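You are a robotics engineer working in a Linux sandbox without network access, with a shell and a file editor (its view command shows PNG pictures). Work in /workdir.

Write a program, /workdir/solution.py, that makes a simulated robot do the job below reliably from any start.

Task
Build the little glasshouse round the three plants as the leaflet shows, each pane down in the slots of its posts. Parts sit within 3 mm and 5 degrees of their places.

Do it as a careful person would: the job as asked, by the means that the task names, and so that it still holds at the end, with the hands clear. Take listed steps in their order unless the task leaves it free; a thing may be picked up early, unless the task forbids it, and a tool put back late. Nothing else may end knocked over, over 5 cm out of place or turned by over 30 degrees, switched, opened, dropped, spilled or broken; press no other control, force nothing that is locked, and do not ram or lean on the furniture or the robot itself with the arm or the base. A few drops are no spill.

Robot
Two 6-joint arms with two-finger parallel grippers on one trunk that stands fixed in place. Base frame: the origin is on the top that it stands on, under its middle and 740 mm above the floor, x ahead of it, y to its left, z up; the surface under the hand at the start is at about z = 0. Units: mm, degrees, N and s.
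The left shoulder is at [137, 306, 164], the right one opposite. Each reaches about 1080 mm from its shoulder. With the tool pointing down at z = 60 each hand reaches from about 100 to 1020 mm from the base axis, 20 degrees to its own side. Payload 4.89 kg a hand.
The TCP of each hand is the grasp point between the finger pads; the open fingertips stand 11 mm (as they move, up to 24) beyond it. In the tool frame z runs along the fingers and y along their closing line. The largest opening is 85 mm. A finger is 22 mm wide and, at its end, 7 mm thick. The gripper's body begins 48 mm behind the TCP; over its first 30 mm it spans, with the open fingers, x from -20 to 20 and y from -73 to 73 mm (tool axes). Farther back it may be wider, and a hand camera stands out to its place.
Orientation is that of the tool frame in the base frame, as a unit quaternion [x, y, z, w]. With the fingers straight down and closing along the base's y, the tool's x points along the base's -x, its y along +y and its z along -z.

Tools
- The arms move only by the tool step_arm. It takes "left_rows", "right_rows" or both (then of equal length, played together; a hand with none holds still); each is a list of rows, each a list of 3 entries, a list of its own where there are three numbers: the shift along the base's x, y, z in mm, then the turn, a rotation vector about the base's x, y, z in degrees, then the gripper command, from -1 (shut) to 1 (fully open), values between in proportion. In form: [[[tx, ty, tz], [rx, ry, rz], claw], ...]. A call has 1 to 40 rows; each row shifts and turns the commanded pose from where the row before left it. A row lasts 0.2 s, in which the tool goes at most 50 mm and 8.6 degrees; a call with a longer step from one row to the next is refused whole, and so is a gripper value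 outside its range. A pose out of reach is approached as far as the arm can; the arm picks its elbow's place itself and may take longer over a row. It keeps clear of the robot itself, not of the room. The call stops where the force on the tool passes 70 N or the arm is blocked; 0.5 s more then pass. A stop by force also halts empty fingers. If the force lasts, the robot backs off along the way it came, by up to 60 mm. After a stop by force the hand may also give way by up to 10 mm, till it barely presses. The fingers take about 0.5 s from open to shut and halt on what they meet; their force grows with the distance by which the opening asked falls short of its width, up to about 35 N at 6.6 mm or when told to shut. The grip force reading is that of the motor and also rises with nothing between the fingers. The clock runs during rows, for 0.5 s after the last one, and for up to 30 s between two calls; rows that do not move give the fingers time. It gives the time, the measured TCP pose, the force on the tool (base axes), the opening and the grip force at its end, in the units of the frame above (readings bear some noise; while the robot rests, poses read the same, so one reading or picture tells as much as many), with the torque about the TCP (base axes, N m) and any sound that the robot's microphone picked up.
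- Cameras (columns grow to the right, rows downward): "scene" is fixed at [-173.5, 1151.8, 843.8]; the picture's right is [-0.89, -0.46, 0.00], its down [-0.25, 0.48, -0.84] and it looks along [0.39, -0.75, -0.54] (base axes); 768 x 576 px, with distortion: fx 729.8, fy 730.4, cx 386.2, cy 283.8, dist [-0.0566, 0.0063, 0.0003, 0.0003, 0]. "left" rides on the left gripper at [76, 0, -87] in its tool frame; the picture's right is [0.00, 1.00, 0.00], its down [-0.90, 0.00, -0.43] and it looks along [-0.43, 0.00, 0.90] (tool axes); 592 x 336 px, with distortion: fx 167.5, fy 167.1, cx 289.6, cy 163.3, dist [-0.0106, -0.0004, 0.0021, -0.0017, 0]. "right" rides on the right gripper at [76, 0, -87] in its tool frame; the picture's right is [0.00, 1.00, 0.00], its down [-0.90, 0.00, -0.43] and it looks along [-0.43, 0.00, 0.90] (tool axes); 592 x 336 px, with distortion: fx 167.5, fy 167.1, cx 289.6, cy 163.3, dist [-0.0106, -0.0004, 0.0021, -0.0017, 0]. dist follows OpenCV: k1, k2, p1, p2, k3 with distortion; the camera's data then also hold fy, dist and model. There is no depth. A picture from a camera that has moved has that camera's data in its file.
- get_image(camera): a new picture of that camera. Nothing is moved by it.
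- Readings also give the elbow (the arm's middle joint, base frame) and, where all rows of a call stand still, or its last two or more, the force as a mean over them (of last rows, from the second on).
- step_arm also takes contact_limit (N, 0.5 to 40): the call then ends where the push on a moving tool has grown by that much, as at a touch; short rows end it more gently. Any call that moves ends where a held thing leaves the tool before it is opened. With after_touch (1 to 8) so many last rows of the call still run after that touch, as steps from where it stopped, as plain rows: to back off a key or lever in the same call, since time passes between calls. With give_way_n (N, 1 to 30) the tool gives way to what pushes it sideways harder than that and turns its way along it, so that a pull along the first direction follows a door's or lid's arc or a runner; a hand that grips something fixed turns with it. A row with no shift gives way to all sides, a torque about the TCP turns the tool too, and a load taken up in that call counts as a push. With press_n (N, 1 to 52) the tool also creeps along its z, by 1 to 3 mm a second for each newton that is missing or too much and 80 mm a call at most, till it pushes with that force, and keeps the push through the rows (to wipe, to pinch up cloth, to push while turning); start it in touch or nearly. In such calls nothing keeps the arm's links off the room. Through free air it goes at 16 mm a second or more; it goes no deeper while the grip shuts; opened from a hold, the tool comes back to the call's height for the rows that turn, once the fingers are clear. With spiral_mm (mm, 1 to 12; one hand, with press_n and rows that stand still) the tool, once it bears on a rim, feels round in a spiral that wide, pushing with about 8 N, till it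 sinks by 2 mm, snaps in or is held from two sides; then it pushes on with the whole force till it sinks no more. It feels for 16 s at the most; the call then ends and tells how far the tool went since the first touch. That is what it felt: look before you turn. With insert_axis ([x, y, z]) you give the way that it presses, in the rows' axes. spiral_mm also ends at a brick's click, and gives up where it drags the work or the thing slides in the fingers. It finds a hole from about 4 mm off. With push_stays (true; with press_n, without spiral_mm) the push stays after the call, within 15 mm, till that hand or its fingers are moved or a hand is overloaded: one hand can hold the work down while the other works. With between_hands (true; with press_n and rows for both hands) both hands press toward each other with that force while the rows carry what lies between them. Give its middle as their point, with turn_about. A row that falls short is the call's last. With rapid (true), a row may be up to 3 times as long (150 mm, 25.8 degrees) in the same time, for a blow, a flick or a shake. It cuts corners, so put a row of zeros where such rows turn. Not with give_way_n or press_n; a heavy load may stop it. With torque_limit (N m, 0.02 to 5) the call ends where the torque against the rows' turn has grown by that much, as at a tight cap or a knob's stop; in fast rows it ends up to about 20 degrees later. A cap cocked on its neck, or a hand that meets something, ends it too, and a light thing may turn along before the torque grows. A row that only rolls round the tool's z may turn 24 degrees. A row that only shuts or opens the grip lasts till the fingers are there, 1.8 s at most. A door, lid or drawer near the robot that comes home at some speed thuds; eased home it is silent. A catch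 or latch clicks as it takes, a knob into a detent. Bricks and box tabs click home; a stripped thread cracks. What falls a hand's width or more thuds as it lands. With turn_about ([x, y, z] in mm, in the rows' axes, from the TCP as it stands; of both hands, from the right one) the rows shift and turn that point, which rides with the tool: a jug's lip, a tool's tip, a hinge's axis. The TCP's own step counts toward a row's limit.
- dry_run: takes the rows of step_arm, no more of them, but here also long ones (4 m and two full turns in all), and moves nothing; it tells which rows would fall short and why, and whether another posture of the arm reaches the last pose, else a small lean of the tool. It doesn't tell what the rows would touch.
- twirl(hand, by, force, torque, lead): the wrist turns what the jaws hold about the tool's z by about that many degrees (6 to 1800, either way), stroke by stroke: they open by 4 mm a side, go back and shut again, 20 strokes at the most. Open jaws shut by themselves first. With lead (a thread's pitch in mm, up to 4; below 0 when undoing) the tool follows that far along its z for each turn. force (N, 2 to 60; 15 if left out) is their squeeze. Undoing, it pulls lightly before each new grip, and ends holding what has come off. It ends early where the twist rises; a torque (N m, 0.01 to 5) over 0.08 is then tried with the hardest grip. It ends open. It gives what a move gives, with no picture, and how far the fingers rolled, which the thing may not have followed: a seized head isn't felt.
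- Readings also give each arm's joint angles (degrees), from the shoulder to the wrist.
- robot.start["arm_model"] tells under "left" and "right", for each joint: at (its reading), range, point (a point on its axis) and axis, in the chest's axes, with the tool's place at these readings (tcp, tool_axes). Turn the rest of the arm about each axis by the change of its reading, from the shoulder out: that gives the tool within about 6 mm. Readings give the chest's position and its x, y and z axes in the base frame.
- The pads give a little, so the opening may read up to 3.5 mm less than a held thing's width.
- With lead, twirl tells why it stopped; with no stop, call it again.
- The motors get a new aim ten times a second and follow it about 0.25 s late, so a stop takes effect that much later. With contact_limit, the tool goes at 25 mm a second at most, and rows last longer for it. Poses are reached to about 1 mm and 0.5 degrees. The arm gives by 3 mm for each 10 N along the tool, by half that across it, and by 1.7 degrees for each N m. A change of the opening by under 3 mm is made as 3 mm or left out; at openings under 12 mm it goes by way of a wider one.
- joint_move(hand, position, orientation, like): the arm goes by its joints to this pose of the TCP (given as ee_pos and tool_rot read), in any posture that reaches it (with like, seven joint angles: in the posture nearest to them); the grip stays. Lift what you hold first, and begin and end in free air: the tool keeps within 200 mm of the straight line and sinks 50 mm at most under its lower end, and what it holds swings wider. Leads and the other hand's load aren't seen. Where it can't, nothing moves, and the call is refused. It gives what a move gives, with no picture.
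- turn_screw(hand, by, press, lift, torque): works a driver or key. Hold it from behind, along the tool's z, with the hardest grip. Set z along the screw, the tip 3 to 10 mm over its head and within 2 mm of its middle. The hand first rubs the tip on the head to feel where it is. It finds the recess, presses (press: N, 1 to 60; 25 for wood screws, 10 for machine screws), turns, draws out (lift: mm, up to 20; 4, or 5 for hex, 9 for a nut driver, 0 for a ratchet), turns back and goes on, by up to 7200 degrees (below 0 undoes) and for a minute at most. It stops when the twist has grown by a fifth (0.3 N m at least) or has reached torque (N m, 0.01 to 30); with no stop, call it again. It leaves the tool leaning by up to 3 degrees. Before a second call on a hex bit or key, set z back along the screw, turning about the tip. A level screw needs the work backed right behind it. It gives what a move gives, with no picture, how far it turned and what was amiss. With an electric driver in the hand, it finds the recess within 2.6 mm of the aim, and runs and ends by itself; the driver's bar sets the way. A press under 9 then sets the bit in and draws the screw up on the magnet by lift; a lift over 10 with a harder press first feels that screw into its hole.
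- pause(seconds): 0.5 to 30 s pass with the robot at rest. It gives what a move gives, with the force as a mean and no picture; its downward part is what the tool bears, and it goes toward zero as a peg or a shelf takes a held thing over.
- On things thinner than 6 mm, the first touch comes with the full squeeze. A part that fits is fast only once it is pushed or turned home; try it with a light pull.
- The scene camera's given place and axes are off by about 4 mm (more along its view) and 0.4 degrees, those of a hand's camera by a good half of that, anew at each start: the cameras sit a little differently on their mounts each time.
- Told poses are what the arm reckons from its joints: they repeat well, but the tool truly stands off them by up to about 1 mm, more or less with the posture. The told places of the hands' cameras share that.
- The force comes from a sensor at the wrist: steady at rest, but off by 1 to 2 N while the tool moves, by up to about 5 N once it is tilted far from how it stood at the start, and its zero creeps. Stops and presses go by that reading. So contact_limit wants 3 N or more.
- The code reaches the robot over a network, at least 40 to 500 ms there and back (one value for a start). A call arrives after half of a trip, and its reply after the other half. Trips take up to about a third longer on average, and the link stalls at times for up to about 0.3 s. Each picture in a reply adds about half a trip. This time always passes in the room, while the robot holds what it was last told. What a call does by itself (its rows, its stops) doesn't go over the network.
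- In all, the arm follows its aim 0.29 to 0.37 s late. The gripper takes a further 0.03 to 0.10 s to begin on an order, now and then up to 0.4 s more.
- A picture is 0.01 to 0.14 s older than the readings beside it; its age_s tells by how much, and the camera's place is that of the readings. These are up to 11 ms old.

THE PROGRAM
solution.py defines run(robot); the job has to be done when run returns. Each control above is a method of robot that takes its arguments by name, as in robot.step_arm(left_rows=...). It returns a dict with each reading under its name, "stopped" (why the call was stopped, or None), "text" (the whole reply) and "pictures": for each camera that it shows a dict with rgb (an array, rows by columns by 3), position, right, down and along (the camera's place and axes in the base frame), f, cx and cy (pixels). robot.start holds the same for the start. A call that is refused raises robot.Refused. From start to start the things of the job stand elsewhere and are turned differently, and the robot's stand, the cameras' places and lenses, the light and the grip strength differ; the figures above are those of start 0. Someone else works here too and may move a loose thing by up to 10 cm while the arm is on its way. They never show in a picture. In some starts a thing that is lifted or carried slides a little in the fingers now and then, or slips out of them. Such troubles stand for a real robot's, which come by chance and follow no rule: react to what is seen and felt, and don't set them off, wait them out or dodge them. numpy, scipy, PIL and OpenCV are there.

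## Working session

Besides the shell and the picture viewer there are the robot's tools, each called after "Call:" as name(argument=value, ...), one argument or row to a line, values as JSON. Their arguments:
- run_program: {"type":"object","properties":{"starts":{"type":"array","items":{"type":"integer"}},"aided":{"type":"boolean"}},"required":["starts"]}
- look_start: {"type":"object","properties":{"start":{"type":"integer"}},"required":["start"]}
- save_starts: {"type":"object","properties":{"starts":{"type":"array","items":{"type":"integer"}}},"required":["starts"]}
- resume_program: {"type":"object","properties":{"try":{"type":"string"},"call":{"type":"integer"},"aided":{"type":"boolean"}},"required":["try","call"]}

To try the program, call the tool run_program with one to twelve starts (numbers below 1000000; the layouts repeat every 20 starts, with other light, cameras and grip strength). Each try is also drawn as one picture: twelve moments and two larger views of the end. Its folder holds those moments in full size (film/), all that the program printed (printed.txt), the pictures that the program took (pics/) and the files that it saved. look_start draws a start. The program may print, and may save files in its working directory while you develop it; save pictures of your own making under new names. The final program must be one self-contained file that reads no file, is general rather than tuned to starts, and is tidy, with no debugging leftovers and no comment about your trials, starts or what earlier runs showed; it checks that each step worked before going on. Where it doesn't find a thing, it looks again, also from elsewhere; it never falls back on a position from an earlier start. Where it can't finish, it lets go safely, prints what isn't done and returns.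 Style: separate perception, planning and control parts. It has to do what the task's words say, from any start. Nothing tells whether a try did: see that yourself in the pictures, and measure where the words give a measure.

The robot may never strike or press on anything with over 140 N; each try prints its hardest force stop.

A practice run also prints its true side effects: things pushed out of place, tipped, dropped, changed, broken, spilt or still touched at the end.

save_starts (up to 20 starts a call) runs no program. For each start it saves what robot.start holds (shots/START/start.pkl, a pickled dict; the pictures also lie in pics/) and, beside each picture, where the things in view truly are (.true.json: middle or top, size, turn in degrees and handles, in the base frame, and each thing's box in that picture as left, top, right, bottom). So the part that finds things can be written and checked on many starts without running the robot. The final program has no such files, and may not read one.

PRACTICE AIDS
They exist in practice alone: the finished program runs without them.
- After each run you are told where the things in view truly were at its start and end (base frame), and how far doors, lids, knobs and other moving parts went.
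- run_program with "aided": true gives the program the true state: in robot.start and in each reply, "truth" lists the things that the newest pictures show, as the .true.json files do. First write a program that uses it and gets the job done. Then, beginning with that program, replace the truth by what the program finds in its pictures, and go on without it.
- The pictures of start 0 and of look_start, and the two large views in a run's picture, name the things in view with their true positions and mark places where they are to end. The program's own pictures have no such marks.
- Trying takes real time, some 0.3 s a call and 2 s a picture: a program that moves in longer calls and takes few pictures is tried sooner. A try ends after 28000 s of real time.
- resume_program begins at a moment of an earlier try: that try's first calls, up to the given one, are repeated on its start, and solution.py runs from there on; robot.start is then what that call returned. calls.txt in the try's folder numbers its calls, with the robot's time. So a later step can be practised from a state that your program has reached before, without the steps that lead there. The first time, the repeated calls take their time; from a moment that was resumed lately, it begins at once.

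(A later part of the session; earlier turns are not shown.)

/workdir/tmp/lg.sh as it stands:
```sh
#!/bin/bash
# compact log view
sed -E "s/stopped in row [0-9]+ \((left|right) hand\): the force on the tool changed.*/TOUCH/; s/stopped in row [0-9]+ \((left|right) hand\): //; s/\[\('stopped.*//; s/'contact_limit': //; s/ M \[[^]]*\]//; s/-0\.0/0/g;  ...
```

Call:
run_program(
  starts=[100],
  aided=true,
)

```text
start 100: the program ran to its end; ended at 741 s after 443 calls; force stops 0; side effects: none; picture: runs/022_start100/film.png
truly, at the start (base frame, mm): slate plinth middle [213.0, 101.0, 12.0], turned -67.0 degrees; small maroon houseleek middle [422.0, 75.0, 31.0], turned -149.0 degrees; small spiky haworthia middle [516.0, 135.0, 33.0], turned -52.0 degrees; small red-tipped echeveria middle [492.0, 219.0, 29.0], turned -31.0 degrees; corner post middle [498.0, 451.0, 70.0], turned -90.0 degrees; corner post middle [499.0, 401.0, 70.0], turned -90.0 degrees; corner post middle [499.0, 351.0, 70.0], turned -90.0 degrees; corner post middle [499.0, 301.0, 70.0], turned -90.0 degrees; long pane middle [423.0, 369.0, 56.0], turned -93.0 degrees; long pane middle [383.0, 371.0, 56.0], turned -93.0 degrees; short pane middle [343.0, 373.0, 56.0], turned -93.0 degrees; short pane middle [303.0, 375.0, 56.0], turned -93.0 degrees; eaves frame middle [248.0, -245.0, 8.0], turned 46.0 degrees; gabled roof middle [496.0, -188.0, 39.0], turned -94.0 degrees; corner post holder middle [499.0, 376.0, 11.0], turned -90.0 degrees; glasshouse leaflet middle [687.0, 1.0, 133.0], turned -90.0 degrees
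truly, at the end (base frame, mm): slate plinth middle [213.0, 101.0, 12.0], turned -67.0 degrees; small maroon houseleek middle [192.0, 149.0, 37.0], turned 134.0 degrees; small spiky haworthia middle [212.0, 101.0, 39.0], turned 93.0 degrees; small red-tipped echeveria middle [233.0, 52.0, 35.0], turned 172.0 degrees; corner post middle [129.0, 158.0, 69.0], turned -67.0 degrees; corner post middle [196.0, 1.0, 69.0], turned -157.0 degrees; corner post middle [230.0, 201.0, 69.0], turned -66.0 degrees; corner post middle [297.0, 45.0, 69.0], turned -66.0 degrees; long pane middle [423.0, 369.0, 56.0], turned -93.0 degrees; long pane middle [383.0, 371.0, 56.0], turned -93.0 degrees; short pane middle [343.0, 373.0, 56.0], turned -93.0 degrees; short pane middle [303.0, 375.0, 56.0], turned -93.0 degrees; eaves frame middle [248.0, -245.0, 8.0], turned 46.0 degrees; gabled roof middle [496.0, -188.0, 39.0], turned -94.0 degrees; pane holder middle [361.0, 372.0, 11.0], turned -93.0 degrees; corner post holder middle [499.0, 376.0, 11.0], turned -89.0 degrees
Setback: injected drop.
Setback: injected drop.
The glasshouse is built.
```

```bash
cd /workdir && tmp/lg.sh 022_start100 230 | grep -v "plinth \(held\|done\)\|fit " 
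```

```text
  cal left [-0.8 0.5 0 0.2 -0.3 0] plinth [213 101 0 113] err [-0.4 -0.2 0.2]
  survey [('roof' [496 -188 0 87]) ('eave' [248 -244 0 46]) ('whit' [422 74 0 0]) ('yell' [516 134 0 0]) ('blue' [494 216 0 0]) ('long' [424 368 6 87]) ('long' [384 372 6 89]) ('shor' [344 374 6 87]) ('shor' [304 376 6 87]) ('corn
STEP 0 white pot left t 51.3
  sight moved 1.4 err [0.6 0.3 0]
  sight moved 0.7 err [1.0 0.8 0]
  AIM white pot err [0 -0.9 -0.7] 0 tilt 1 in_hand [-0.4 0.3 -42.0 0 0 0]
    call l t 100.9 {7} [191.9 148.0 48.8] F [0.1 0.1 2.1] gap 43.7 TOUCH
  DONE white pot true [-0.4 -0.6 0] 0 tilt 0
STEP 1 yellow pot left t 108.4
  sight moved 1.5 err [1.2 -2.0 0]
  sight moved 1.4 err [0.4 -0.8 0]
  INJECT
  SETBACK injected drop
STEP 1 yellow pot left t 140.3
  survey [('roof' [496 -188 0 87]) ('eave' [248 -244 0 46]) ('yell_L' [538 144 0 -152]) ('blue' [494 216 0 0]) ('long' [422 368 6 87]) ('long' [384 370 6 87]) ('shor' [304 374 6 87]) ('shor' [346 374 6 87]) ('corn' [498 402 7 0]) 
  WAY left yellow pot lies [538 144 0 -152] grip [15 0 25 0] 0 -> lies [340 -60 0 -45]
  sight moved 10.6 err [9.6 3.7 0 'tilt' 82]
  took [519 134 50 -156] gap 43.3 elbow err 7
    call l t 198.0 {7} [350.9 -70.6 25.6] F [0.3 -0.6 1.0] gap 43.3 TOUCH
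  WAY left yellow pot lies [340 -60 0 -45] grip [16 0 26 0] 40 -> up [440 0 0 -45]
  sight moved 6.8 err [-7.6 7.3 0 'tilt' 82]
  took [355 -67 50 -43] gap 43.7 elbow err 5
    call l t 227.5 {7} [436.1 3.2 39.5] F [-0.4 1.1 7.4] gap 43.7 TOUCH
  sight moved 0.6 err [1.1 -1.6 0]
  sight moved 1.3 err [0.2 -0.6 0]
  AIM yellow pot err [-0.6 -0.7 -0.5] 0 tilt 1 in_hand [0.5 0.4 -42.0 0 0 0]
    call l t 267.5 {7} [211.8 100.8 48.1] F [0 -0.1 1.7] gap 43.7 TOUCH
  DONE yellow pot true [-0.4 -0.9 0] 0 tilt 0
STEP 2 blue pot left t 274.8
  sight moved 3.1 err [0.4 -0.3 0]
  sight moved 0.5 err [0 0 0]
  AIM blue pot err [0.6 -0.7 -1.1] 0 tilt 1 in_hand [-0.8 0.4 -42.0 0 0 0]
    call l t 322.5 {7} [233.0 52.2 49.0] F [0.3 0.2 0.9] gap 43.3 TOUCH
  DONE blue pot true [0.9 -0.7 0] 0 tilt 0
STEP 3 corner post left t 329.6
  sight moved 1.7 err [-0.6 0.1 0.7]
  sight moved 0.9 err [-0.9 -0.1 0.2]
  AIM corner post err [0.1 -0.6 -0.8] 0.7 tilt 0 in_hand [0.8 0.5 -100.4 0 0 -0.3]
    call l t 376.4 {8.0} [195.4 0.4 107.7] F [-0.8 0 1.9] gap 20.1 TOUCH
  DONE corner post true [0.4 0.3 0] 0 tilt 0
STEP 4 corner post left t 394.2
  sight moved 1.5 err [-0.4 0.2 -0.5]
  sight moved 0.3 err [-0.5 0 -0.6]
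  INJECT
  SETBACK injected drop
STEP 4 corner post left t 429.7
  survey [('roof' [496 -188 0 87]) ('eave' [248 -244 0 46]) ('long' [424 368 6 87]) ('long' [384 372 6 87]) ('shor' [344 374 6 87]) ('shor' [304 376 6 87]) ('corn_L' [367 129 0 -117]) ('corn' [500 302 7 0]) ('corn' [498 452 7 0])]
  sight moved 7.3 err [-0.2 -0.5 -6.8]
  sight moved 5.9 err [-0.1 -0.2 -1.1]
  AIM corner post err [-0.7 0 -0.7] 0.2 tilt 1 in_hand [0.1 0.5 -99.6 0 0 -0.2]
    call l t 492.6 {8.0} [297.1 43.8 122.3] F [-0.6 0.8 1.0] gap 20.1 TOUCH
  AIM corner post err [-0.3 -0.6 -0.2] 1.0 tilt 0 in_hand [0.2 0.4 -99.7 0 0 -0.5]
    call l t 505.4 {8.0} [296.7 43.6 121.4] F [0 0 1.2] gap 20.1 TOUCH
  AIM corner post err [0.4 0.1 -0.9] 1.2 tilt 0 in_hand [0.2 0.1 -99.7 0 0 -0.7]
    call l t 519.5 {8.0} [297.1 44.4 106.3] F [0 -1.0 1.6] gap 20.1 TOUCH
  DONE corner post true [-0.6 0.4 0] 1.0 tilt 0
STEP 5 corner post left t 526.7
  sight moved 3.8 err [-0.8 0.2 -3.7]
  sight moved 2.8 err [-0.4 -0.4 -1.6]
  AIM corner post err [-0.2 -0.7 0.1] 0.6 tilt 0 in_hand [0 0.5 -101.3 0 0 0.1]
    call l t 565.8 {8.0} [129.6 157.0 123.0] F [0.5 0.1 -0.1] gap 20.1 TOUCH
  AIM corner post err [-0.7 -0.7 0] 0.2 tilt 0 in_hand [0.1 0.4 -100.9 0 0 0.1]
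    call l t 578.4 {8.0} [128.8 157.0 123.0] F [-0.3 1.3 1.5] gap 20.1 TOUCH
  AIM corner post err [-0.5 -0.3 -0.1] 0.0 tilt 0 in_hand [-0.5 0.3 -101.4 0 0 0.2]
    call l t 591.2 {8.0} [130.5 157.5 123.0] F [-0.5 0.7 1.5] gap 20.1 TOUCH
  AIM corner post err [-0.6 -0.1 0.1] 0.1 tilt 0 in_hand [-0.5 0.4 -100.9 0 0 0.2]
    call l t 603.9 {8.0} [129.0 156.9 122.6] F [0 0.6 1.0] gap 20.1 TOUCH
  AIM corner post err [0.5 -0.3 -0.3] 0.1 tilt 0 in_hand [-0.2 0.3 -100.6 0 0 0.1]
    call l t 618.2 {8.0} [129.3 158.4 107.5] F [0.1 -0.1 2.1] gap 20.1 TOUCH
  DONE corner post true [-0.3 -0.1 0] 0.0 tilt 0
STEP 6 corner post left t 625.5
  WAY left corner post lies [367 129 0 -117] grip [-35 0 25 0] 0 -> lies [400 200 0 0]
  sight moved 3.5 err [0.4 1.7 0.1 'tilt' 90]
  took [384 162 50 -119] gap 20.1 elbow err 6
    call l t 659.5 {8.0} [365.4 199.9 24.5] F [-0.2 0.4 1.0] gap 20.1 TOUCH
  WAY left corner post lies [400 200 0 0] grip [45 0 26 0] 40 -> up [440 -20 0 -45]
  sight moved 3.3 err [0.1 -0.1 12.2 'tilt' 90]
  took [449 200 51 0] gap 20.1 elbow err 6
    call l t 690.2 {8.0} [428.8 -8.8 108.9] F [-0.3 0.9 7.4] gap 20.1 TOUCH
  sight moved 0.6 err [-0.4 0.4 0]
  sight moved 0.8 err [-0.4 -0.1 0.4]
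  AIM corner post err [-0.9 0.2 -1.2] 0.2 tilt 1 in_hand [1.2 0.3 -99.7 0 0 -0.1]
    call l t 733.4 {8.0} [229.1 200.1 106.7] F [-0.2 -0.7 2.1] gap 20.1 TOUCH
  DONE corner post true [-0.4 -0.3 0] 1.0 tilt 0
END t 740.7 cpu 40 pictures 70 elbow -448.0
```

View /workdir/runs/022_start100/film.png

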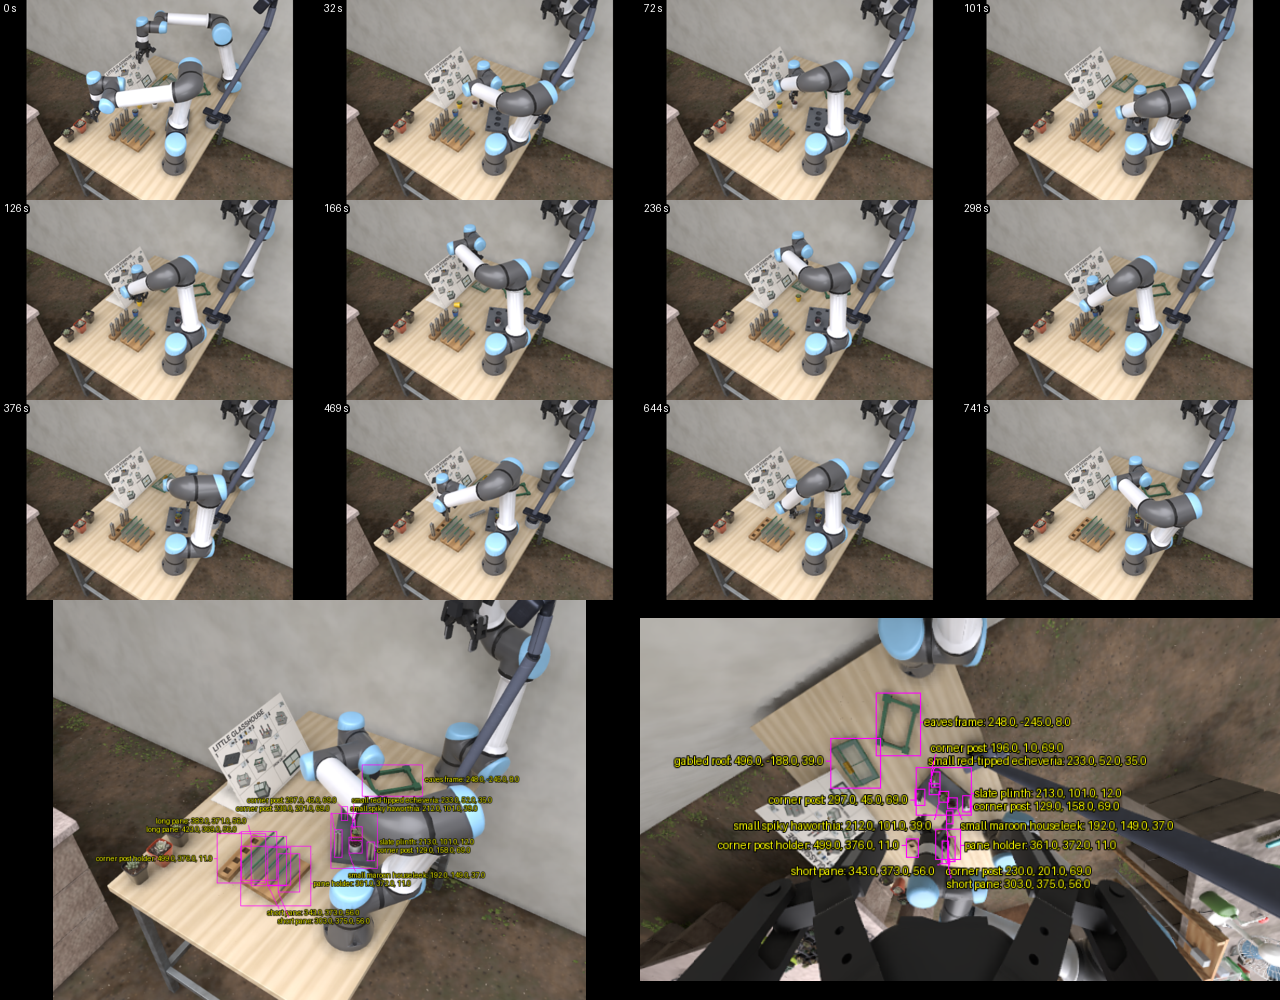

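Call:
run_program(
  starts=[101,102,103,105,106,108,114,116],
  aided=true,
)

```text
start 101: the program ran to its end; ended at 624 s after 371 calls; force stops 0; side effects: none; picture: runs/023_start101/film.png
truly, at the start (base frame, mm): slate plinth middle [296.0, -24.0, 12.0], turned -93.0 degrees; small maroon houseleek middle [129.0, -116.0, 31.0], turned -170.0 degrees; small spiky haworthia middle [463.0, -59.0, 33.0], turned -179.0 degrees; small red-tipped echeveria middle [580.0, 98.0, 29.0], turned -131.0 degrees; corner post middle [475.0, 235.0, 70.0], turned -90.0 degrees; corner post middle [475.0, 185.0, 70.0], turned -90.0 degrees; corner post middle [476.0, 135.0, 70.0], turned -90.0 degrees; corner post middle [476.0, 85.0, 70.0], turned -90.0 degrees; long pane middle [366.0, 245.0, 56.0], turned -74.0 degrees; long pane middle [328.0, 234.0, 56.0], turned -74.0 degrees; short pane middle [289.0, 223.0, 56.0], turned -74.0 degrees; short pane middle [251.0, 212.0, 56.0], turned -74.0 degrees; eaves frame middle [234.0, -320.0, 8.0], turned -111.0 degrees; gabled roof middle [442.0, -307.0, 39.0], turned -87.0 degrees; glasshouse leaflet middle [631.0, -184.0, 133.0], turned -90.0 degrees; corner post holder middle [475.0, 160.0, 11.0], turned -90.0 degrees
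truly, at the end (base frame, mm): slate plinth middle [296.0, -24.0, 12.0], turned -93.0 degrees; small maroon houseleek middle [300.0, 28.0, 37.0], turned -61.0 degrees; small spiky haworthia middle [297.0, -24.0, 39.0], turned 86.0 degrees; small red-tipped echeveria middle [293.0, -76.0, 35.0], turned 45.0 degrees; corner post middle [356.0, 57.0, 69.0], turned -93.0 degrees; corner post middle [236.0, -106.0, 69.0], turned -3.0 degrees; corner post middle [347.0, -112.0, 69.0], turned -3.0 degrees; corner post middle [247.0, 63.0, 69.0], turned -93.0 degrees; long pane middle [366.0, 245.0, 56.0], turned -74.0 degrees; long pane middle [328.0, 234.0, 56.0], turned -74.0 degrees; short pane middle [289.0, 223.0, 56.0], turned -74.0 degrees; short pane middle [251.0, 212.0, 56.0], turned -74.0 degrees; eaves frame middle [234.0, -320.0, 8.0], turned -111.0 degrees; gabled roof middle [442.0, -307.0, 39.0], turned -87.0 degrees; corner post holder middle [474.0, 161.0, 11.0], turned -90.0 degrees; pane holder middle [307.0, 228.0, 11.0], turned -74.0 degrees
Setback: the yellow pot has moved.
Setback: injected drop.
Setback: the blue pot lies on its side.
Setback: injected drop.
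The glasshouse is built.

start 102: the program ran to its end; ended at 111 s after 66 calls; force stops 0; side effects: none; picture: runs/023_start102/film.png
truly, at the start (base frame, mm): slate plinth middle [347.0, 50.0, 12.0], turned -90.0 degrees; small spiky haworthia middle [470.0, -18.0, 33.0], turned 131.0 degrees; small red-tipped echeveria middle [530.0, 419.0, 29.0], turned -133.0 degrees; corner post middle [477.0, 342.0, 70.0], turned -95.0 degrees; corner post middle [473.0, 292.0, 70.0], turned -95.0 degrees; corner post middle [469.0, 242.0, 70.0], turned -95.0 degrees; corner post middle [465.0, 192.0, 70.0], turned -95.0 degrees; long pane middle [362.0, 275.0, 56.0], turned -122.0 degrees; long pane middle [328.0, 296.0, 56.0], turned -122.0 degrees; short pane middle [294.0, 317.0, 56.0], turned -122.0 degrees; short pane middle [261.0, 338.0, 56.0], turned -122.0 degrees; eaves frame middle [173.0, -186.0, 8.0], turned 147.0 degrees; gabled roof middle [476.0, -309.0, 39.0], turned -83.0 degrees; glasshouse leaflet middle [664.0, 61.0, 133.0], turned -91.0 degrees; corner post holder middle [471.0, 267.0, 11.0], turned -95.0 degrees; potted ball-shaped echeveria middle [717.0, 475.0, 42.0], turned -88.0 degrees
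truly, at the end (base frame, mm): slate plinth middle [347.0, 50.0, 12.0], turned -90.0 degrees; small maroon houseleek middle [191.0, 94.0, 21.0], turned -90.0 degrees; small spiky haworthia middle [470.0, -18.0, 33.0], turned 131.0 degrees; small red-tipped echeveria middle [530.0, 419.0, 29.0], turned -133.0 degrees; corner post middle [477.0, 342.0, 70.0], turned -95.0 degrees; corner post middle [473.0, 292.0, 70.0], turned -95.0 degrees; corner post middle [469.0, 242.0, 70.0], turned -95.0 degrees; corner post middle [465.0, 192.0, 70.0], turned -95.0 degrees; long pane middle [362.0, 275.0, 56.0], turned -122.0 degrees; long pane middle [328.0, 296.0, 56.0], turned -122.0 degrees; short pane middle [294.0, 317.0, 56.0], turned -122.0 degrees; short pane middle [261.0, 338.0, 56.0], turned -122.0 degrees; eaves frame middle [173.0, -186.0, 8.0], turned 147.0 degrees; gabled roof middle [476.0, -309.0, 39.0], turned -83.0 degrees; pane holder middle [310.0, 307.0, 11.0], turned -122.0 degrees; corner post holder middle [471.0, 267.0, 11.0], turned -95.0 degrees
Setback: injected drop.
Setback: the left arm fell short of its goal.
Setback: the left arm fell short of its goal.
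Setback: the left arm fell short of its goal.
Setback: the left arm fell short of its goal.
Setback: the left arm fell short of its goal.
Setback: the left arm fell short of its goal.
Setback: the left arm fell short of its goal.
Setback: the left arm fell short of its goal.
Setback: the left arm fell short of its goal.
Setback: the left arm fell short of its goal.
Setback: the left arm fell short of its goal.
Stopped, because there were too many setbacks.
Not done: white pot, yellow pot, blue pot, corner post, corner post, corner post, corner post, long pane, long pane, short pane, short pane, eaves frame, roof.

start 103: the program ran to its end; ended at 664 s after 366 calls; force stops 0; side effects: none; picture: runs/023_start103/film.png
truly, at the start (base frame, mm): slate plinth middle [351.0, 5.0, 12.0], turned -94.0 degrees; small maroon houseleek middle [507.0, 30.0, 31.0], turned -84.0 degrees; small spiky haworthia middle [620.0, 227.0, 33.0], turned -61.0 degrees; small red-tipped echeveria middle [527.0, -55.0, 29.0], turned -1.0 degrees; corner post middle [437.0, 377.0, 70.0], turned -80.0 degrees; corner post middle [445.0, 327.0, 70.0], turned -80.0 degrees; corner post middle [454.0, 278.0, 70.0], turned -80.0 degrees; corner post middle [462.0, 229.0, 70.0], turned -80.0 degrees; long pane middle [338.0, 216.0, 56.0], turned -118.0 degrees; long pane middle [303.0, 235.0, 56.0], turned -118.0 degrees; short pane middle [268.0, 254.0, 56.0], turned -118.0 degrees; short pane middle [232.0, 273.0, 56.0], turned -118.0 degrees; eaves frame middle [257.0, -241.0, 8.0], turned 170.0 degrees; gabled roof middle [496.0, -254.0, 39.0], turned -91.0 degrees; glasshouse leaflet middle [686.0, -80.0, 133.0], turned -90.0 degrees; corner post holder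 middle [449.0, 303.0, 11.0], turned -80.0 degrees
truly, at the end (base frame, mm): slate plinth middle [351.0, 5.0, 12.0], turned -94.0 degrees; small maroon houseleek middle [355.0, 56.0, 37.0], turned 56.0 degrees; small spiky haworthia middle [350.0, 5.0, 39.0], turned -95.0 degrees; small red-tipped echeveria middle [347.0, -48.0, 35.0], turned -96.0 degrees; corner post middle [290.0, -77.0, 69.0], turned 176.0 degrees; corner post middle [400.0, -84.0, 69.0], turned -4.0 degrees; corner post middle [302.0, 93.0, 69.0], turned -3.0 degrees; corner post middle [412.0, 85.0, 69.0], turned -94.0 degrees; long pane middle [338.0, 216.0, 56.0], turned -118.0 degrees; long pane middle [303.0, 235.0, 56.0], turned -118.0 degrees; short pane middle [268.0, 254.0, 56.0], turned -118.0 degrees; short pane middle [232.0, 273.0, 56.0], turned -118.0 degrees; eaves frame middle [257.0, -241.0, 8.0], turned 170.0 degrees; gabled roof middle [496.0, -254.0, 39.0], turned -91.0 degrees; glasshouse leaflet middle [686.0, -80.0, 133.0], turned -90.0 degrees; pane holder middle [283.0, 245.0, 11.0], turned -118.0 degrees
Setback: injected drop.
Setback: injected drop.
The glasshouse is built.

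start 105: the program ran to its end; ended at 333 s after 152 calls; force stops 0; side effects: none; picture: runs/023_start105/film.png
truly, at the start (base frame, mm): slate plinth middle [235.0, 95.0, 12.0], turned 42.0 degrees; small maroon houseleek middle [501.0, 99.0, 31.0], turned -2.0 degrees; small spiky haworthia middle [461.0, 204.0, 33.0], turned -82.0 degrees; small red-tipped echeveria middle [610.0, 271.0, 29.0], turned 8.0 degrees; corner post middle [497.0, 425.0, 70.0], turned -90.0 degrees; corner post middle [497.0, 375.0, 70.0], turned -90.0 degrees; corner post middle [497.0, 325.0, 70.0], turned -90.0 degrees; corner post middle [497.0, 275.0, 70.0], turned -90.0 degrees; long pane middle [442.0, 352.0, 56.0], turned -90.0 degrees; long pane middle [402.0, 352.0, 56.0], turned -90.0 degrees; short pane middle [362.0, 352.0, 56.0], turned -90.0 degrees; short pane middle [322.0, 352.0, 56.0], turned -90.0 degrees; eaves frame middle [184.0, -183.0, 8.0], turned 155.0 degrees; gabled roof middle [502.0, -157.0, 39.0], turned -91.0 degrees; glasshouse leaflet middle [685.0, 19.0, 133.0], turned -90.0 degrees; corner post holder middle [497.0, 350.0, 11.0], turned -90.0 degrees
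truly, at the end (base frame, mm): slate plinth middle [235.0, 95.0, 12.0], turned 42.0 degrees; small maroon houseleek middle [196.0, 60.0, 37.0], turned -49.0 degrees; small spiky haworthia middle [432.0, 222.0, 21.0], turned -142.0 degrees; small red-tipped echeveria middle [610.0, 271.0, 29.0], turned 8.0 degrees; corner post middle [497.0, 425.0, 70.0], turned -90.0 degrees; corner post middle [497.0, 375.0, 70.0], turned -90.0 degrees; corner post middle [497.0, 325.0, 70.0], turned -90.0 degrees; corner post middle [497.0, 275.0, 70.0], turned -90.0 degrees; long pane middle [442.0, 352.0, 56.0], turned -90.0 degrees; long pane middle [402.0, 352.0, 56.0], turned -90.0 degrees; short pane middle [362.0, 352.0, 56.0], turned -90.0 degrees; short pane middle [322.0, 352.0, 56.0], turned -90.0 degrees; eaves frame middle [184.0, -183.0, 8.0], turned 155.0 degrees; gabled roof middle [502.0, -157.0, 39.0], turned -91.0 degrees; pane holder middle [380.0, 352.0, 11.0], turned -90.0 degrees; corner post holder middle [497.0, 350.0, 11.0], turned -90.0 degrees
Setback: injected drop.
Setback: the yellow pot lies on its side.
Setback: neither arm can move the yellow pot.
Setback: neither arm can move the yellow pot.
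Setback: neither arm can move the yellow pot.
Setback: neither arm can move the yellow pot.
Setback: neither arm can move the yellow pot.
Setback: neither arm can move the yellow pot.
Setback: neither arm can move the yellow pot.
Setback: neither arm can move the yellow pot.
Setback: neither arm can move the yellow pot.
Setback: neither arm can move the yellow pot.
Stopped, because there were too many setbacks.
Not done: yellow pot, blue pot, corner post, corner post, corner post, corner post, long pane, long pane, short pane, short pane, eaves frame, roof.

start 106: the program ran to its end; ended at 596 s after 375 calls; force stops 0; side effects: none; picture: runs/023_start106/film.png
truly, at the start (base frame, mm): slate plinth middle [369.0, 21.0, 12.0], turned -97.0 degrees; small maroon houseleek middle [523.0, -96.0, 31.0], turned -1.0 degrees; small spiky haworthia middle [181.0, -24.0, 33.0], turned -64.0 degrees; small red-tipped echeveria middle [529.0, 62.0, 29.0], turned -14.0 degrees; corner post middle [550.0, 337.0, 70.0], turned -89.0 degrees; corner post middle [550.0, 287.0, 70.0], turned -89.0 degrees; corner post middle [551.0, 237.0, 70.0], turned -89.0 degrees; corner post middle [552.0, 187.0, 70.0], turned -89.0 degrees; long pane middle [386.0, 276.0, 56.0], turned -77.0 degrees; long pane middle [347.0, 267.0, 56.0], turned -77.0 degrees; short pane middle [308.0, 258.0, 56.0], turned -77.0 degrees; short pane middle [269.0, 248.0, 56.0], turned -77.0 degrees; eaves frame middle [291.0, -263.0, 8.0], turned -162.0 degrees; gabled roof middle [498.0, -271.0, 39.0], turned -91.0 degrees; glasshouse leaflet middle [686.0, -80.0, 133.0], turned -90.0 degrees; potted ball-shaped echeveria middle [717.0, 425.0, 42.0], turned -88.0 degrees
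truly, at the end (base frame, mm): slate plinth middle [369.0, 21.0, 12.0], turned -97.0 degrees; small maroon houseleek middle [375.0, 72.0, 37.0], turned 132.0 degrees; small spiky haworthia middle [368.0, 21.0, 39.0], turned -121.0 degrees; small red-tipped echeveria middle [363.0, -30.0, 35.0], turned 95.0 degrees; corner post middle [304.0, -56.0, 69.0], turned 173.0 degrees; corner post middle [413.0, -70.0, 69.0], turned 173.0 degrees; corner post middle [434.0, 98.0, 69.0], turned -7.0 degrees; corner post middle [325.0, 112.0, 69.0], turned -97.0 degrees; long pane middle [386.0, 276.0, 56.0], turned -77.0 degrees; long pane middle [347.0, 267.0, 56.0], turned -77.0 degrees; short pane middle [308.0, 258.0, 56.0], turned -77.0 degrees; short pane middle [269.0, 248.0, 56.0], turned -77.0 degrees; eaves frame middle [291.0, -263.0, 8.0], turned -162.0 degrees; gabled roof middle [498.0, -271.0, 39.0], turned -91.0 degrees; glasshouse leaflet middle [686.0, -80.0, 133.0], turned -90.0 degrees; pane holder middle [326.0, 262.0, 11.0], turned -77.0 degrees
Setback: injected drop.
Setback: the blue pot lies on its side.
Setback: injected drop.
The glasshouse is built.

start 108: the program ran to its end; ended at 617 s after 418 calls; force stops 0; side effects: none; picture: runs/023_start108/film.png
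truly, at the start (base frame, mm): slate plinth middle [273.0, 70.0, 12.0], turned -98.0 degrees; small maroon houseleek middle [491.0, -47.0, 31.0], turned 5.0 degrees; small spiky haworthia middle [446.0, 73.0, 33.0], turned -163.0 degrees; small red-tipped echeveria middle [416.0, -9.0, 29.0], turned -78.0 degrees; corner post middle [494.0, 395.0, 70.0], turned -83.0 degrees; corner post middle [500.0, 345.0, 70.0], turned -83.0 degrees; corner post middle [506.0, 295.0, 70.0], turned -83.0 degrees; corner post middle [512.0, 246.0, 70.0], turned -83.0 degrees; long pane middle [371.0, 317.0, 56.0], turned -79.0 degrees; long pane middle [332.0, 309.0, 56.0], turned -79.0 degrees; short pane middle [293.0, 301.0, 56.0], turned -79.0 degrees; short pane middle [253.0, 294.0, 56.0], turned -79.0 degrees; eaves frame middle [132.0, -197.0, 8.0], turned -57.0 degrees; gabled roof middle [428.0, -204.0, 39.0], turned -70.0 degrees; glasshouse leaflet middle [636.0, -30.0, 133.0], turned -90.0 degrees; potted ball-shaped echeveria middle [667.0, 475.0, 42.0], turned -88.0 degrees
truly, at the end (base frame, mm): slate plinth middle [273.0, 70.0, 12.0], turned -98.0 degrees; small maroon houseleek middle [281.0, 121.0, 37.0], turned 87.0 degrees; small spiky haworthia middle [273.0, 70.0, 39.0], turned -160.0 degrees; small red-tipped echeveria middle [265.0, 18.0, 35.0], turned 85.0 degrees; corner post middle [339.0, 146.0, 69.0], turned -98.0 degrees; corner post middle [206.0, -6.0, 69.0], turned -8.0 degrees; corner post middle [315.0, -22.0, 69.0], turned -8.0 degrees; corner post middle [230.0, 162.0, 69.0], turned -98.0 degrees; long pane middle [371.0, 317.0, 56.0], turned -79.0 degrees; long pane middle [332.0, 309.0, 56.0], turned -79.0 degrees; short pane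 middle [293.0, 301.0, 56.0], turned -79.0 degrees; short pane middle [253.0, 294.0, 56.0], turned -79.0 degrees; eaves frame middle [132.0, -197.0, 8.0], turned -57.0 degrees; gabled roof middle [428.0, -204.0, 39.0], turned -70.0 degrees; pane holder middle [310.0, 305.0, 11.0], turned -79.0 degrees; glasshouse leaflet middle [636.0, -30.0, 133.0], turned -90.0 degrees
Setback: injected drop.
Setback: the blue pot lies on its side.
Setback: injected drop.
Setback: the fingers did not close on the corner post.
Setback: the corner post has moved.
The glasshouse is built.

start 114: the program ran to its end; ended at 731 s after 427 calls; force stops 0; side effects: none; picture: runs/023_start114/film.png
truly, at the start (base frame, mm): slate plinth middle [320.0, 113.0, 12.0], turned 85.0 degrees; small maroon houseleek middle [533.0, 15.0, 31.0], turned -3.0 degrees; small spiky haworthia middle [486.0, 195.0, 33.0], turned -118.0 degrees; small red-tipped echeveria middle [497.0, 111.0, 29.0], turned 68.0 degrees; corner post middle [519.0, 472.0, 70.0], turned -103.0 degrees; corner post middle [508.0, 423.0, 70.0], turned -103.0 degrees; corner post middle [497.0, 375.0, 70.0], turned -103.0 degrees; corner post middle [485.0, 326.0, 70.0], turned -103.0 degrees; long pane middle [339.0, 408.0, 56.0], turned -63.0 degrees; long pane middle [303.0, 389.0, 56.0], turned -63.0 degrees; short pane middle [268.0, 371.0, 56.0], turned -63.0 degrees; short pane middle [232.0, 353.0, 56.0], turned -63.0 degrees; eaves frame middle [245.0, -172.0, 8.0], turned -154.0 degrees; gabled roof middle [459.0, -139.0, 39.0], turned -92.0 degrees; corner post holder middle [502.0, 399.0, 11.0], turned -103.0 degrees; pane holder middle [284.0, 379.0, 11.0], turned -63.0 degrees
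truly, at the end (base frame, mm): slate plinth middle [320.0, 113.0, 12.0], turned 85.0 degrees; small maroon houseleek middle [315.0, 62.0, 37.0], turned -8.0 degrees; small spiky haworthia middle [320.0, 114.0, 39.0], turned 57.0 degrees; small red-tipped echeveria middle [323.0, 165.0, 35.0], turned -11.0 degrees; corner post middle [272.0, 202.0, 69.0], turned -95.0 degrees; corner post middle [302.0, 256.0, 10.0], turned -83.0 degrees; corner post middle [368.0, 24.0, 69.0], turned 176.0 degrees; corner post middle [258.0, 33.0, 69.0], turned 176.0 degrees; long pane middle [339.0, 408.0, 56.0], turned -63.0 degrees; long pane middle [303.0, 389.0, 56.0], turned -63.0 degrees; short pane middle [268.0, 371.0, 56.0], turned -63.0 degrees; short pane middle [232.0, 353.0, 56.0], turned -63.0 degrees; eaves frame middle [245.0, -172.0, 8.0], turned -154.0 degrees; gabled roof middle [459.0, -139.0, 39.0], turned -92.0 degrees; pane holder middle [284.0, 379.0, 11.0], turned -63.0 degrees; glasshouse leaflet middle [686.0, 20.0, 133.0], turned -90.0 degrees
Setback: injected drop.
Setback: the blue pot lies on its side.
Setback: a part has slipped out of the fingers.
Setback: the blue pot lies on its side.
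Setback: injected drop.
Setback: neither arm can move the corner post.
Setback: neither arm can move the corner post.
Setback: neither arm can move the corner post.
Setback: neither arm can move the corner post.
Setback: neither arm can move the corner post.
Setback: neither arm can move the corner post.
Setback: neither arm can move the corner post.
Setback: neither arm can move the corner post.
Setback: neither arm can move the corner post.
Setback: neither arm can move the corner post.
Setback: neither arm can move the corner post.
Setback: neither arm can move the corner post.
Stopped, because there were too many setbacks.
Not done: corner post, long pane, long pane, short pane, short pane, eaves frame, roof.

start 116: the program ran to its end; ended at 538 s after 217 calls; force stops 0; side effects: none; picture: runs/023_start116/film.png
truly, at the start (base frame, mm): slate plinth middle [193.0, 52.0, 12.0], turned 80.0 degrees; small maroon houseleek middle [406.0, 153.0, 31.0], turned -65.0 degrees; small spiky haworthia middle [399.0, 28.0, 33.0], turned -163.0 degrees; small red-tipped echeveria middle [576.0, 271.0, 29.0], turned -52.0 degrees; corner post middle [385.0, 377.0, 70.0], turned -87.0 degrees; corner post middle [388.0, 327.0, 70.0], turned -87.0 degrees; corner post middle [391.0, 277.0, 70.0], turned -87.0 degrees; corner post middle [393.0, 227.0, 70.0], turned -87.0 degrees; long pane middle [319.0, 315.0, 56.0], turned -93.0 degrees; long pane middle [279.0, 317.0, 56.0], turned -93.0 degrees; short pane middle [239.0, 318.0, 56.0], turned -93.0 degrees; short pane middle [199.0, 320.0, 56.0], turned -93.0 degrees; eaves frame middle [195.0, -234.0, 8.0], turned 60.0 degrees; gabled roof middle [447.0, -186.0, 39.0], turned -94.0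 degrees; glasshouse leaflet middle [636.0, -30.0, 133.0], turned -90.0 degrees; corner post holder middle [389.0, 302.0, 11.0], turned -87.0 degrees
truly, at the end (base frame, mm): slate plinth middle [193.0, 52.0, 12.0], turned 80.0 degrees; small maroon houseleek middle [184.0, 1.0, 37.0], turned 105.0 degrees; small spiky haworthia middle [282.0, -41.0, 21.0], turned -19.0 degrees; small red-tipped echeveria middle [576.0, 271.0, 29.0], turned -52.0 degrees; corner post middle [385.0, 377.0, 70.0], turned -87.0 degrees; corner post middle [388.0, 327.0, 70.0], turned -87.0 degrees; corner post middle [391.0, 277.0, 70.0], turned -87.0 degrees; corner post middle [393.0, 227.0, 70.0], turned -87.0 degrees; long pane middle [319.0, 315.0, 56.0], turned -93.0 degrees; long pane middle [279.0, 317.0, 56.0], turned -93.0 degrees; short pane middle [239.0, 318.0, 56.0], turned -93.0 degrees; short pane middle [199.0, 320.0, 56.0], turned -93.0 degrees; eaves frame middle [195.0, -234.0, 8.0], turned 60.0 degrees; gabled roof middle [447.0, -187.0, 39.0], turned -94.0 degrees; pane holder middle [257.0, 317.0, 11.0], turned -93.0 degrees; corner post holder middle [389.0, 302.0, 11.0], turned -87.0 degrees
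Setback: injected drop.
Setback: the yellow pot lies on its side.
Setback: neither arm can move the yellow pot.
Setback: neither arm can move the yellow pot.
Setback: neither arm can move the yellow pot.
Setback: neither arm can move the yellow pot.
Setback: neither arm can move the yellow pot.
Setback: neither arm can move the yellow pot.
Setback: neither arm can move the yellow pot.
Setback: neither arm can move the yellow pot.
Setback: neither arm can move the yellow pot.
Setback: neither arm can move the yellow pot.
Stopped, because there were too many setbacks.
Not done: yellow pot, blue pot, corner post, corner post, corner post, corner post, long pane, long pane, short pane, short pane, eaves frame, roof.
```

```bash
cd /workdir && for s in 102 105 114 116; do echo "== $s"; tmp/lg.sh 023_start$s 200 | grep -v "plinth \(held\|done\|x\|survey\)\|fit \|AIM\|DONE" | awk '/INJECT/{p=1} p' | sed "s/\[('roof[^)]*) ('eave[^)]*)//" | awk '!seen[$0]++' | head -$([ $s = 114 ] && echo 44 || echo 16); done; echo; tmp/lg.sh 023_start108 200 | grep -v "plinth \(held\|done\|x\|survey\)\|fit \|AIM\|DONE" | grep -B8 -A12 "did not close"
```

```text
== 102
  INJECT
  SETBACK injected drop
STEP 0 white pot left t 98.4
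  SETBACK the left arm fell short of its goal
STEP 0 white pot left t 101.0
STEP 0 white pot left t 101.9
STEP 0 white pot left t 102.9
STEP 0 white pot left t 103.9
STEP 0 white pot left t 104.9
STEP 0 white pot left t 105.9
STEP 0 white pot left t 106.9
STEP 0 white pot left t 107.8
STEP 0 white pot left t 108.8
STEP 0 white pot left t 109.8
END t 110.8 cpu 11 pictures 13 elbow -449.0
== 105
  INJECT
  SETBACK injected drop
STEP 1 yellow pot left t 126.0
  survey  ('yell' [440 214 0 0]) ('blue' [610 272 0 0]) ('long' [440 352 6 90]) ('long' [400 350 6 90]) ('shor' [364 352 6 90]) ('shor' [324 350 6 90
  SETBACK the yellow pot lies on its side
STEP 1 yellow pot left t 152.4
  CHANGE ARMS
  cal right [-1.8 0.8 -1.6 0.1 0.1 -0.4] plinth [234 96 0 42] err [-1.5 0.9 -0.2]
  SETBACK neither arm can move the yellow pot
STEP 1 yellow pot right t 185.1
STEP 1 yellow pot left t 204.4
STEP 1 yellow pot right t 220.5
STEP 1 yellow pot left t 236.6
STEP 1 yellow pot right t 252.6
STEP 1 yellow pot left t 268.6
STEP 1 yellow pot right t 284.7
== 114
  INJECT
  SETBACK injected drop
STEP 2 blue pot left t 172.7
  survey  ('blue' [496 126 0 0]) ('long' [336 410 6 117]) ('long' [304 386 6 117]) ('shor' [266 372 6 118]) ('shor' [232 352 6 115]) ('corn' [496 376 
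  SETBACK the blue pot lies on its side
STEP 2 blue pot left t 198.3
  WAY left blue pot lies [498 122 0 90] grip [16 0 26 0] 40 -> up [480 40 0 -90]
  sight moved 2.2 err [-0.4 -6.4 0 'tilt' 82]
  took [497 137 51 91] gap 43.2 elbow err 7
    call l t 219.8 {} [480.7 80.3 85.4] F [-0.2 0.1 -0.3] gap 39.1 the held thing left the tool; the commanded pose is now the 
  SETBACK a part has slipped out of the fingers
STEP 2 blue pot left t 222.5
  survey  ('blue' [442 96 0 0]) ('long' [338 406 6 117]) ('long' [302 390 6 117]) ('shor' [266 372 6 118]) ('shor' [230 354 6 118]) ('corn' [484 328 7
STEP 2 blue pot left t 249.3
  WAY left blue pot lies [446 94 0 169] grip [15 0 25 180] 0 -> lies [480 180 0 45]
  sight moved 3.1 err [12.2 -2.6 0 'tilt' 82]
  took [433 97 50 -13] gap 43.2 elbow err 6
    call l t 275.4 {7} [490.6 190.4 24.6] F [0.1 -0.4 0.7] gap 43.2 TOUCH
  WAY left blue pot lies [480 180 0 45] grip [16 0 26 0] 40 -> up [480 40 0 -90]
  sight moved 6.1 err [-5.9 -3.9 0 'tilt' 82]
  took [496 196 51 45] gap 43.2 elbow err 7
    call l t 312.7 {7} [480.7 44.7 39.5] F [-0.6 1.0 0.9] gap 43.2 TOUCH
  sight moved 0.6 err [-0.6 -0.5 0]
  sight moved 0.3 err [-0.5 -0.2 0]
    call l t 345.6 {7} [323.5 165.1 48.0] F [0.5 -0.4 0.2] gap 43.2 TOUCH
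STEP 3 corner post left t 352.2
  sight moved 2.6 err [-0.5 0.7 0.5]
  sight moved 0.6 err [-0.6 0.9 0.1]
    call l t 388.1 {8.0} [259.2 32.7 107.0] F [-0.2 -0.1 0.3] gap 20.0 TOUCH
STEP 4 corner post left t 394.4
  sight moved 1.8 err [-1.5 0.2 0.1]
  sight moved 0.6 err [-1.1 0.5 0.1]
    call l t 431.9 {8.0} [368.4 23.8 107.7] F [-0.4 -0.5 0] gap 20.0 TOUCH
STEP 5 corner post left t 438.0
  sight moved 2.9 err [-0.9 0 0]
  sight moved 0.9 err [-1.4 0.2 0.4]
STEP 5 corner post left t 465.2
  survey  ('long' [338 406 6 117]) ('long' [302 388 6 117]) ('shor' [266 372 6 115]) ('shor' [230 354 6 118]) ('corn_L' [301 258 0 -173]) ('corn' [518
  sight moved 3.5 err [-1.5 1.9 1.3]
  sight moved 6.7 err [0.7 0.6 -2.8]
    call l t 523.2 {8.0} [272.3 201.8 106.8] F [0 -0.6 0.5] gap 20.0 TOUCH
STEP 6 corner post left t 529.6
  CHANGE ARMS
  cal right [-0.3 0.5 2.6 0.1 0 0] plinth [319 113 0 85] err [-1.0 0.1 0.4]
== 116
  INJECT
  SETBACK injected drop
STEP 1 yellow pot left t 146.5
  survey  ('yell' [278 -48 0 0]) ('blue' [578 272 0 0]) ('long' [320 316 6 87]) ('long' [280 318 6 87]) ('shor' [202 320 6 87]) ('shor' [242 320 6 87]
  SETBACK the yellow pot lies on its side
STEP 1 yellow pot left t 175.2
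  CHANGE ARMS
  cal right [0 -3.1 -4.6 -0.1 0 0.2] plinth [193 52 0 80] err [0.3 -0.3 -0.3]
  SETBACK neither arm can move the yellow pot
STEP 1 yellow pot left t 238.9
STEP 1 yellow pot left t 272.1
STEP 1 yellow pot left t 305.4
STEP 1 yellow pot left t 338.8
STEP 1 yellow pot left t 371.9
STEP 1 yellow pot left t 405.2
STEP 1 yellow pot left t 437.9

  survey [('roof' [428 -204 0 110]) ('eave' [132 -198 0 122]) ('long' [370 316 6 101]) ('long' [332 306 6 101]) ('shor' [292 300 6 103]) ('shor' [254 294 6 100]) ('corn_L' [514 324 22 31])] leaflet [5
  WAY left corner post lies [514 324 22 31] grip [35 0 25 0] 0 -> lies [420 40 0 -90]
  sight moved 2.3 err [1.4 0.5 0.6 'tilt' 90]
    call l t 503.8 {6} [545.6 342.0 44.3] F [-0.1 -0.3 0.6] gap 40.4 TOUCH
  took [545 342 70 31] gap 20.0 elbow err 7
    call l t 519.5 {8.0} [420.8 5.1 24.3] F [0.3 -0.2 0.7] gap 20.0 TOUCH
  WAY left corner post lies [420 40 0 -90] grip [45 0 26 0] 40 -> up [280 -180 0 -45]
  sight moved 2.5 err [-0.5 -1.7 -0.2 'tilt' 90]
  SETBACK the fingers did not close on the corner post
STEP 6 corner post left t 539.4
  WAY left corner post lies [421 42 0 -90] grip [45 0 26 0] 40 -> up [280 -180 0 -45]
  sight moved 60.8 err [-0.4 -0.4 0 'tilt' 90]
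  SETBACK the corner post has moved
STEP 6 corner post left t 543.2
  WAY left corner post lies [478 33 0 -93] grip [45 0 26 0] 40 -> up [280 -180 0 -45]
  sight moved 0.9 err [0 -1.2 -0.1 'tilt' 90]
  took [476 -12 51 -93] gap 20.0 elbow err 5
    call l t 571.6 {8.0} [268.4 -169.1 108.8] F [-0.2 0 -0.2] gap 20.0 TOUCH
  sight moved 1.6 err [-0.8 0.7 0.6]
  sight moved 3.7 err [-0.4 -0.1 -2.2]
    call l t 610.9 {8.0} [339.7 145.3 106.9] F [0.6 0.2 0] gap 20.0 TOUCH
```

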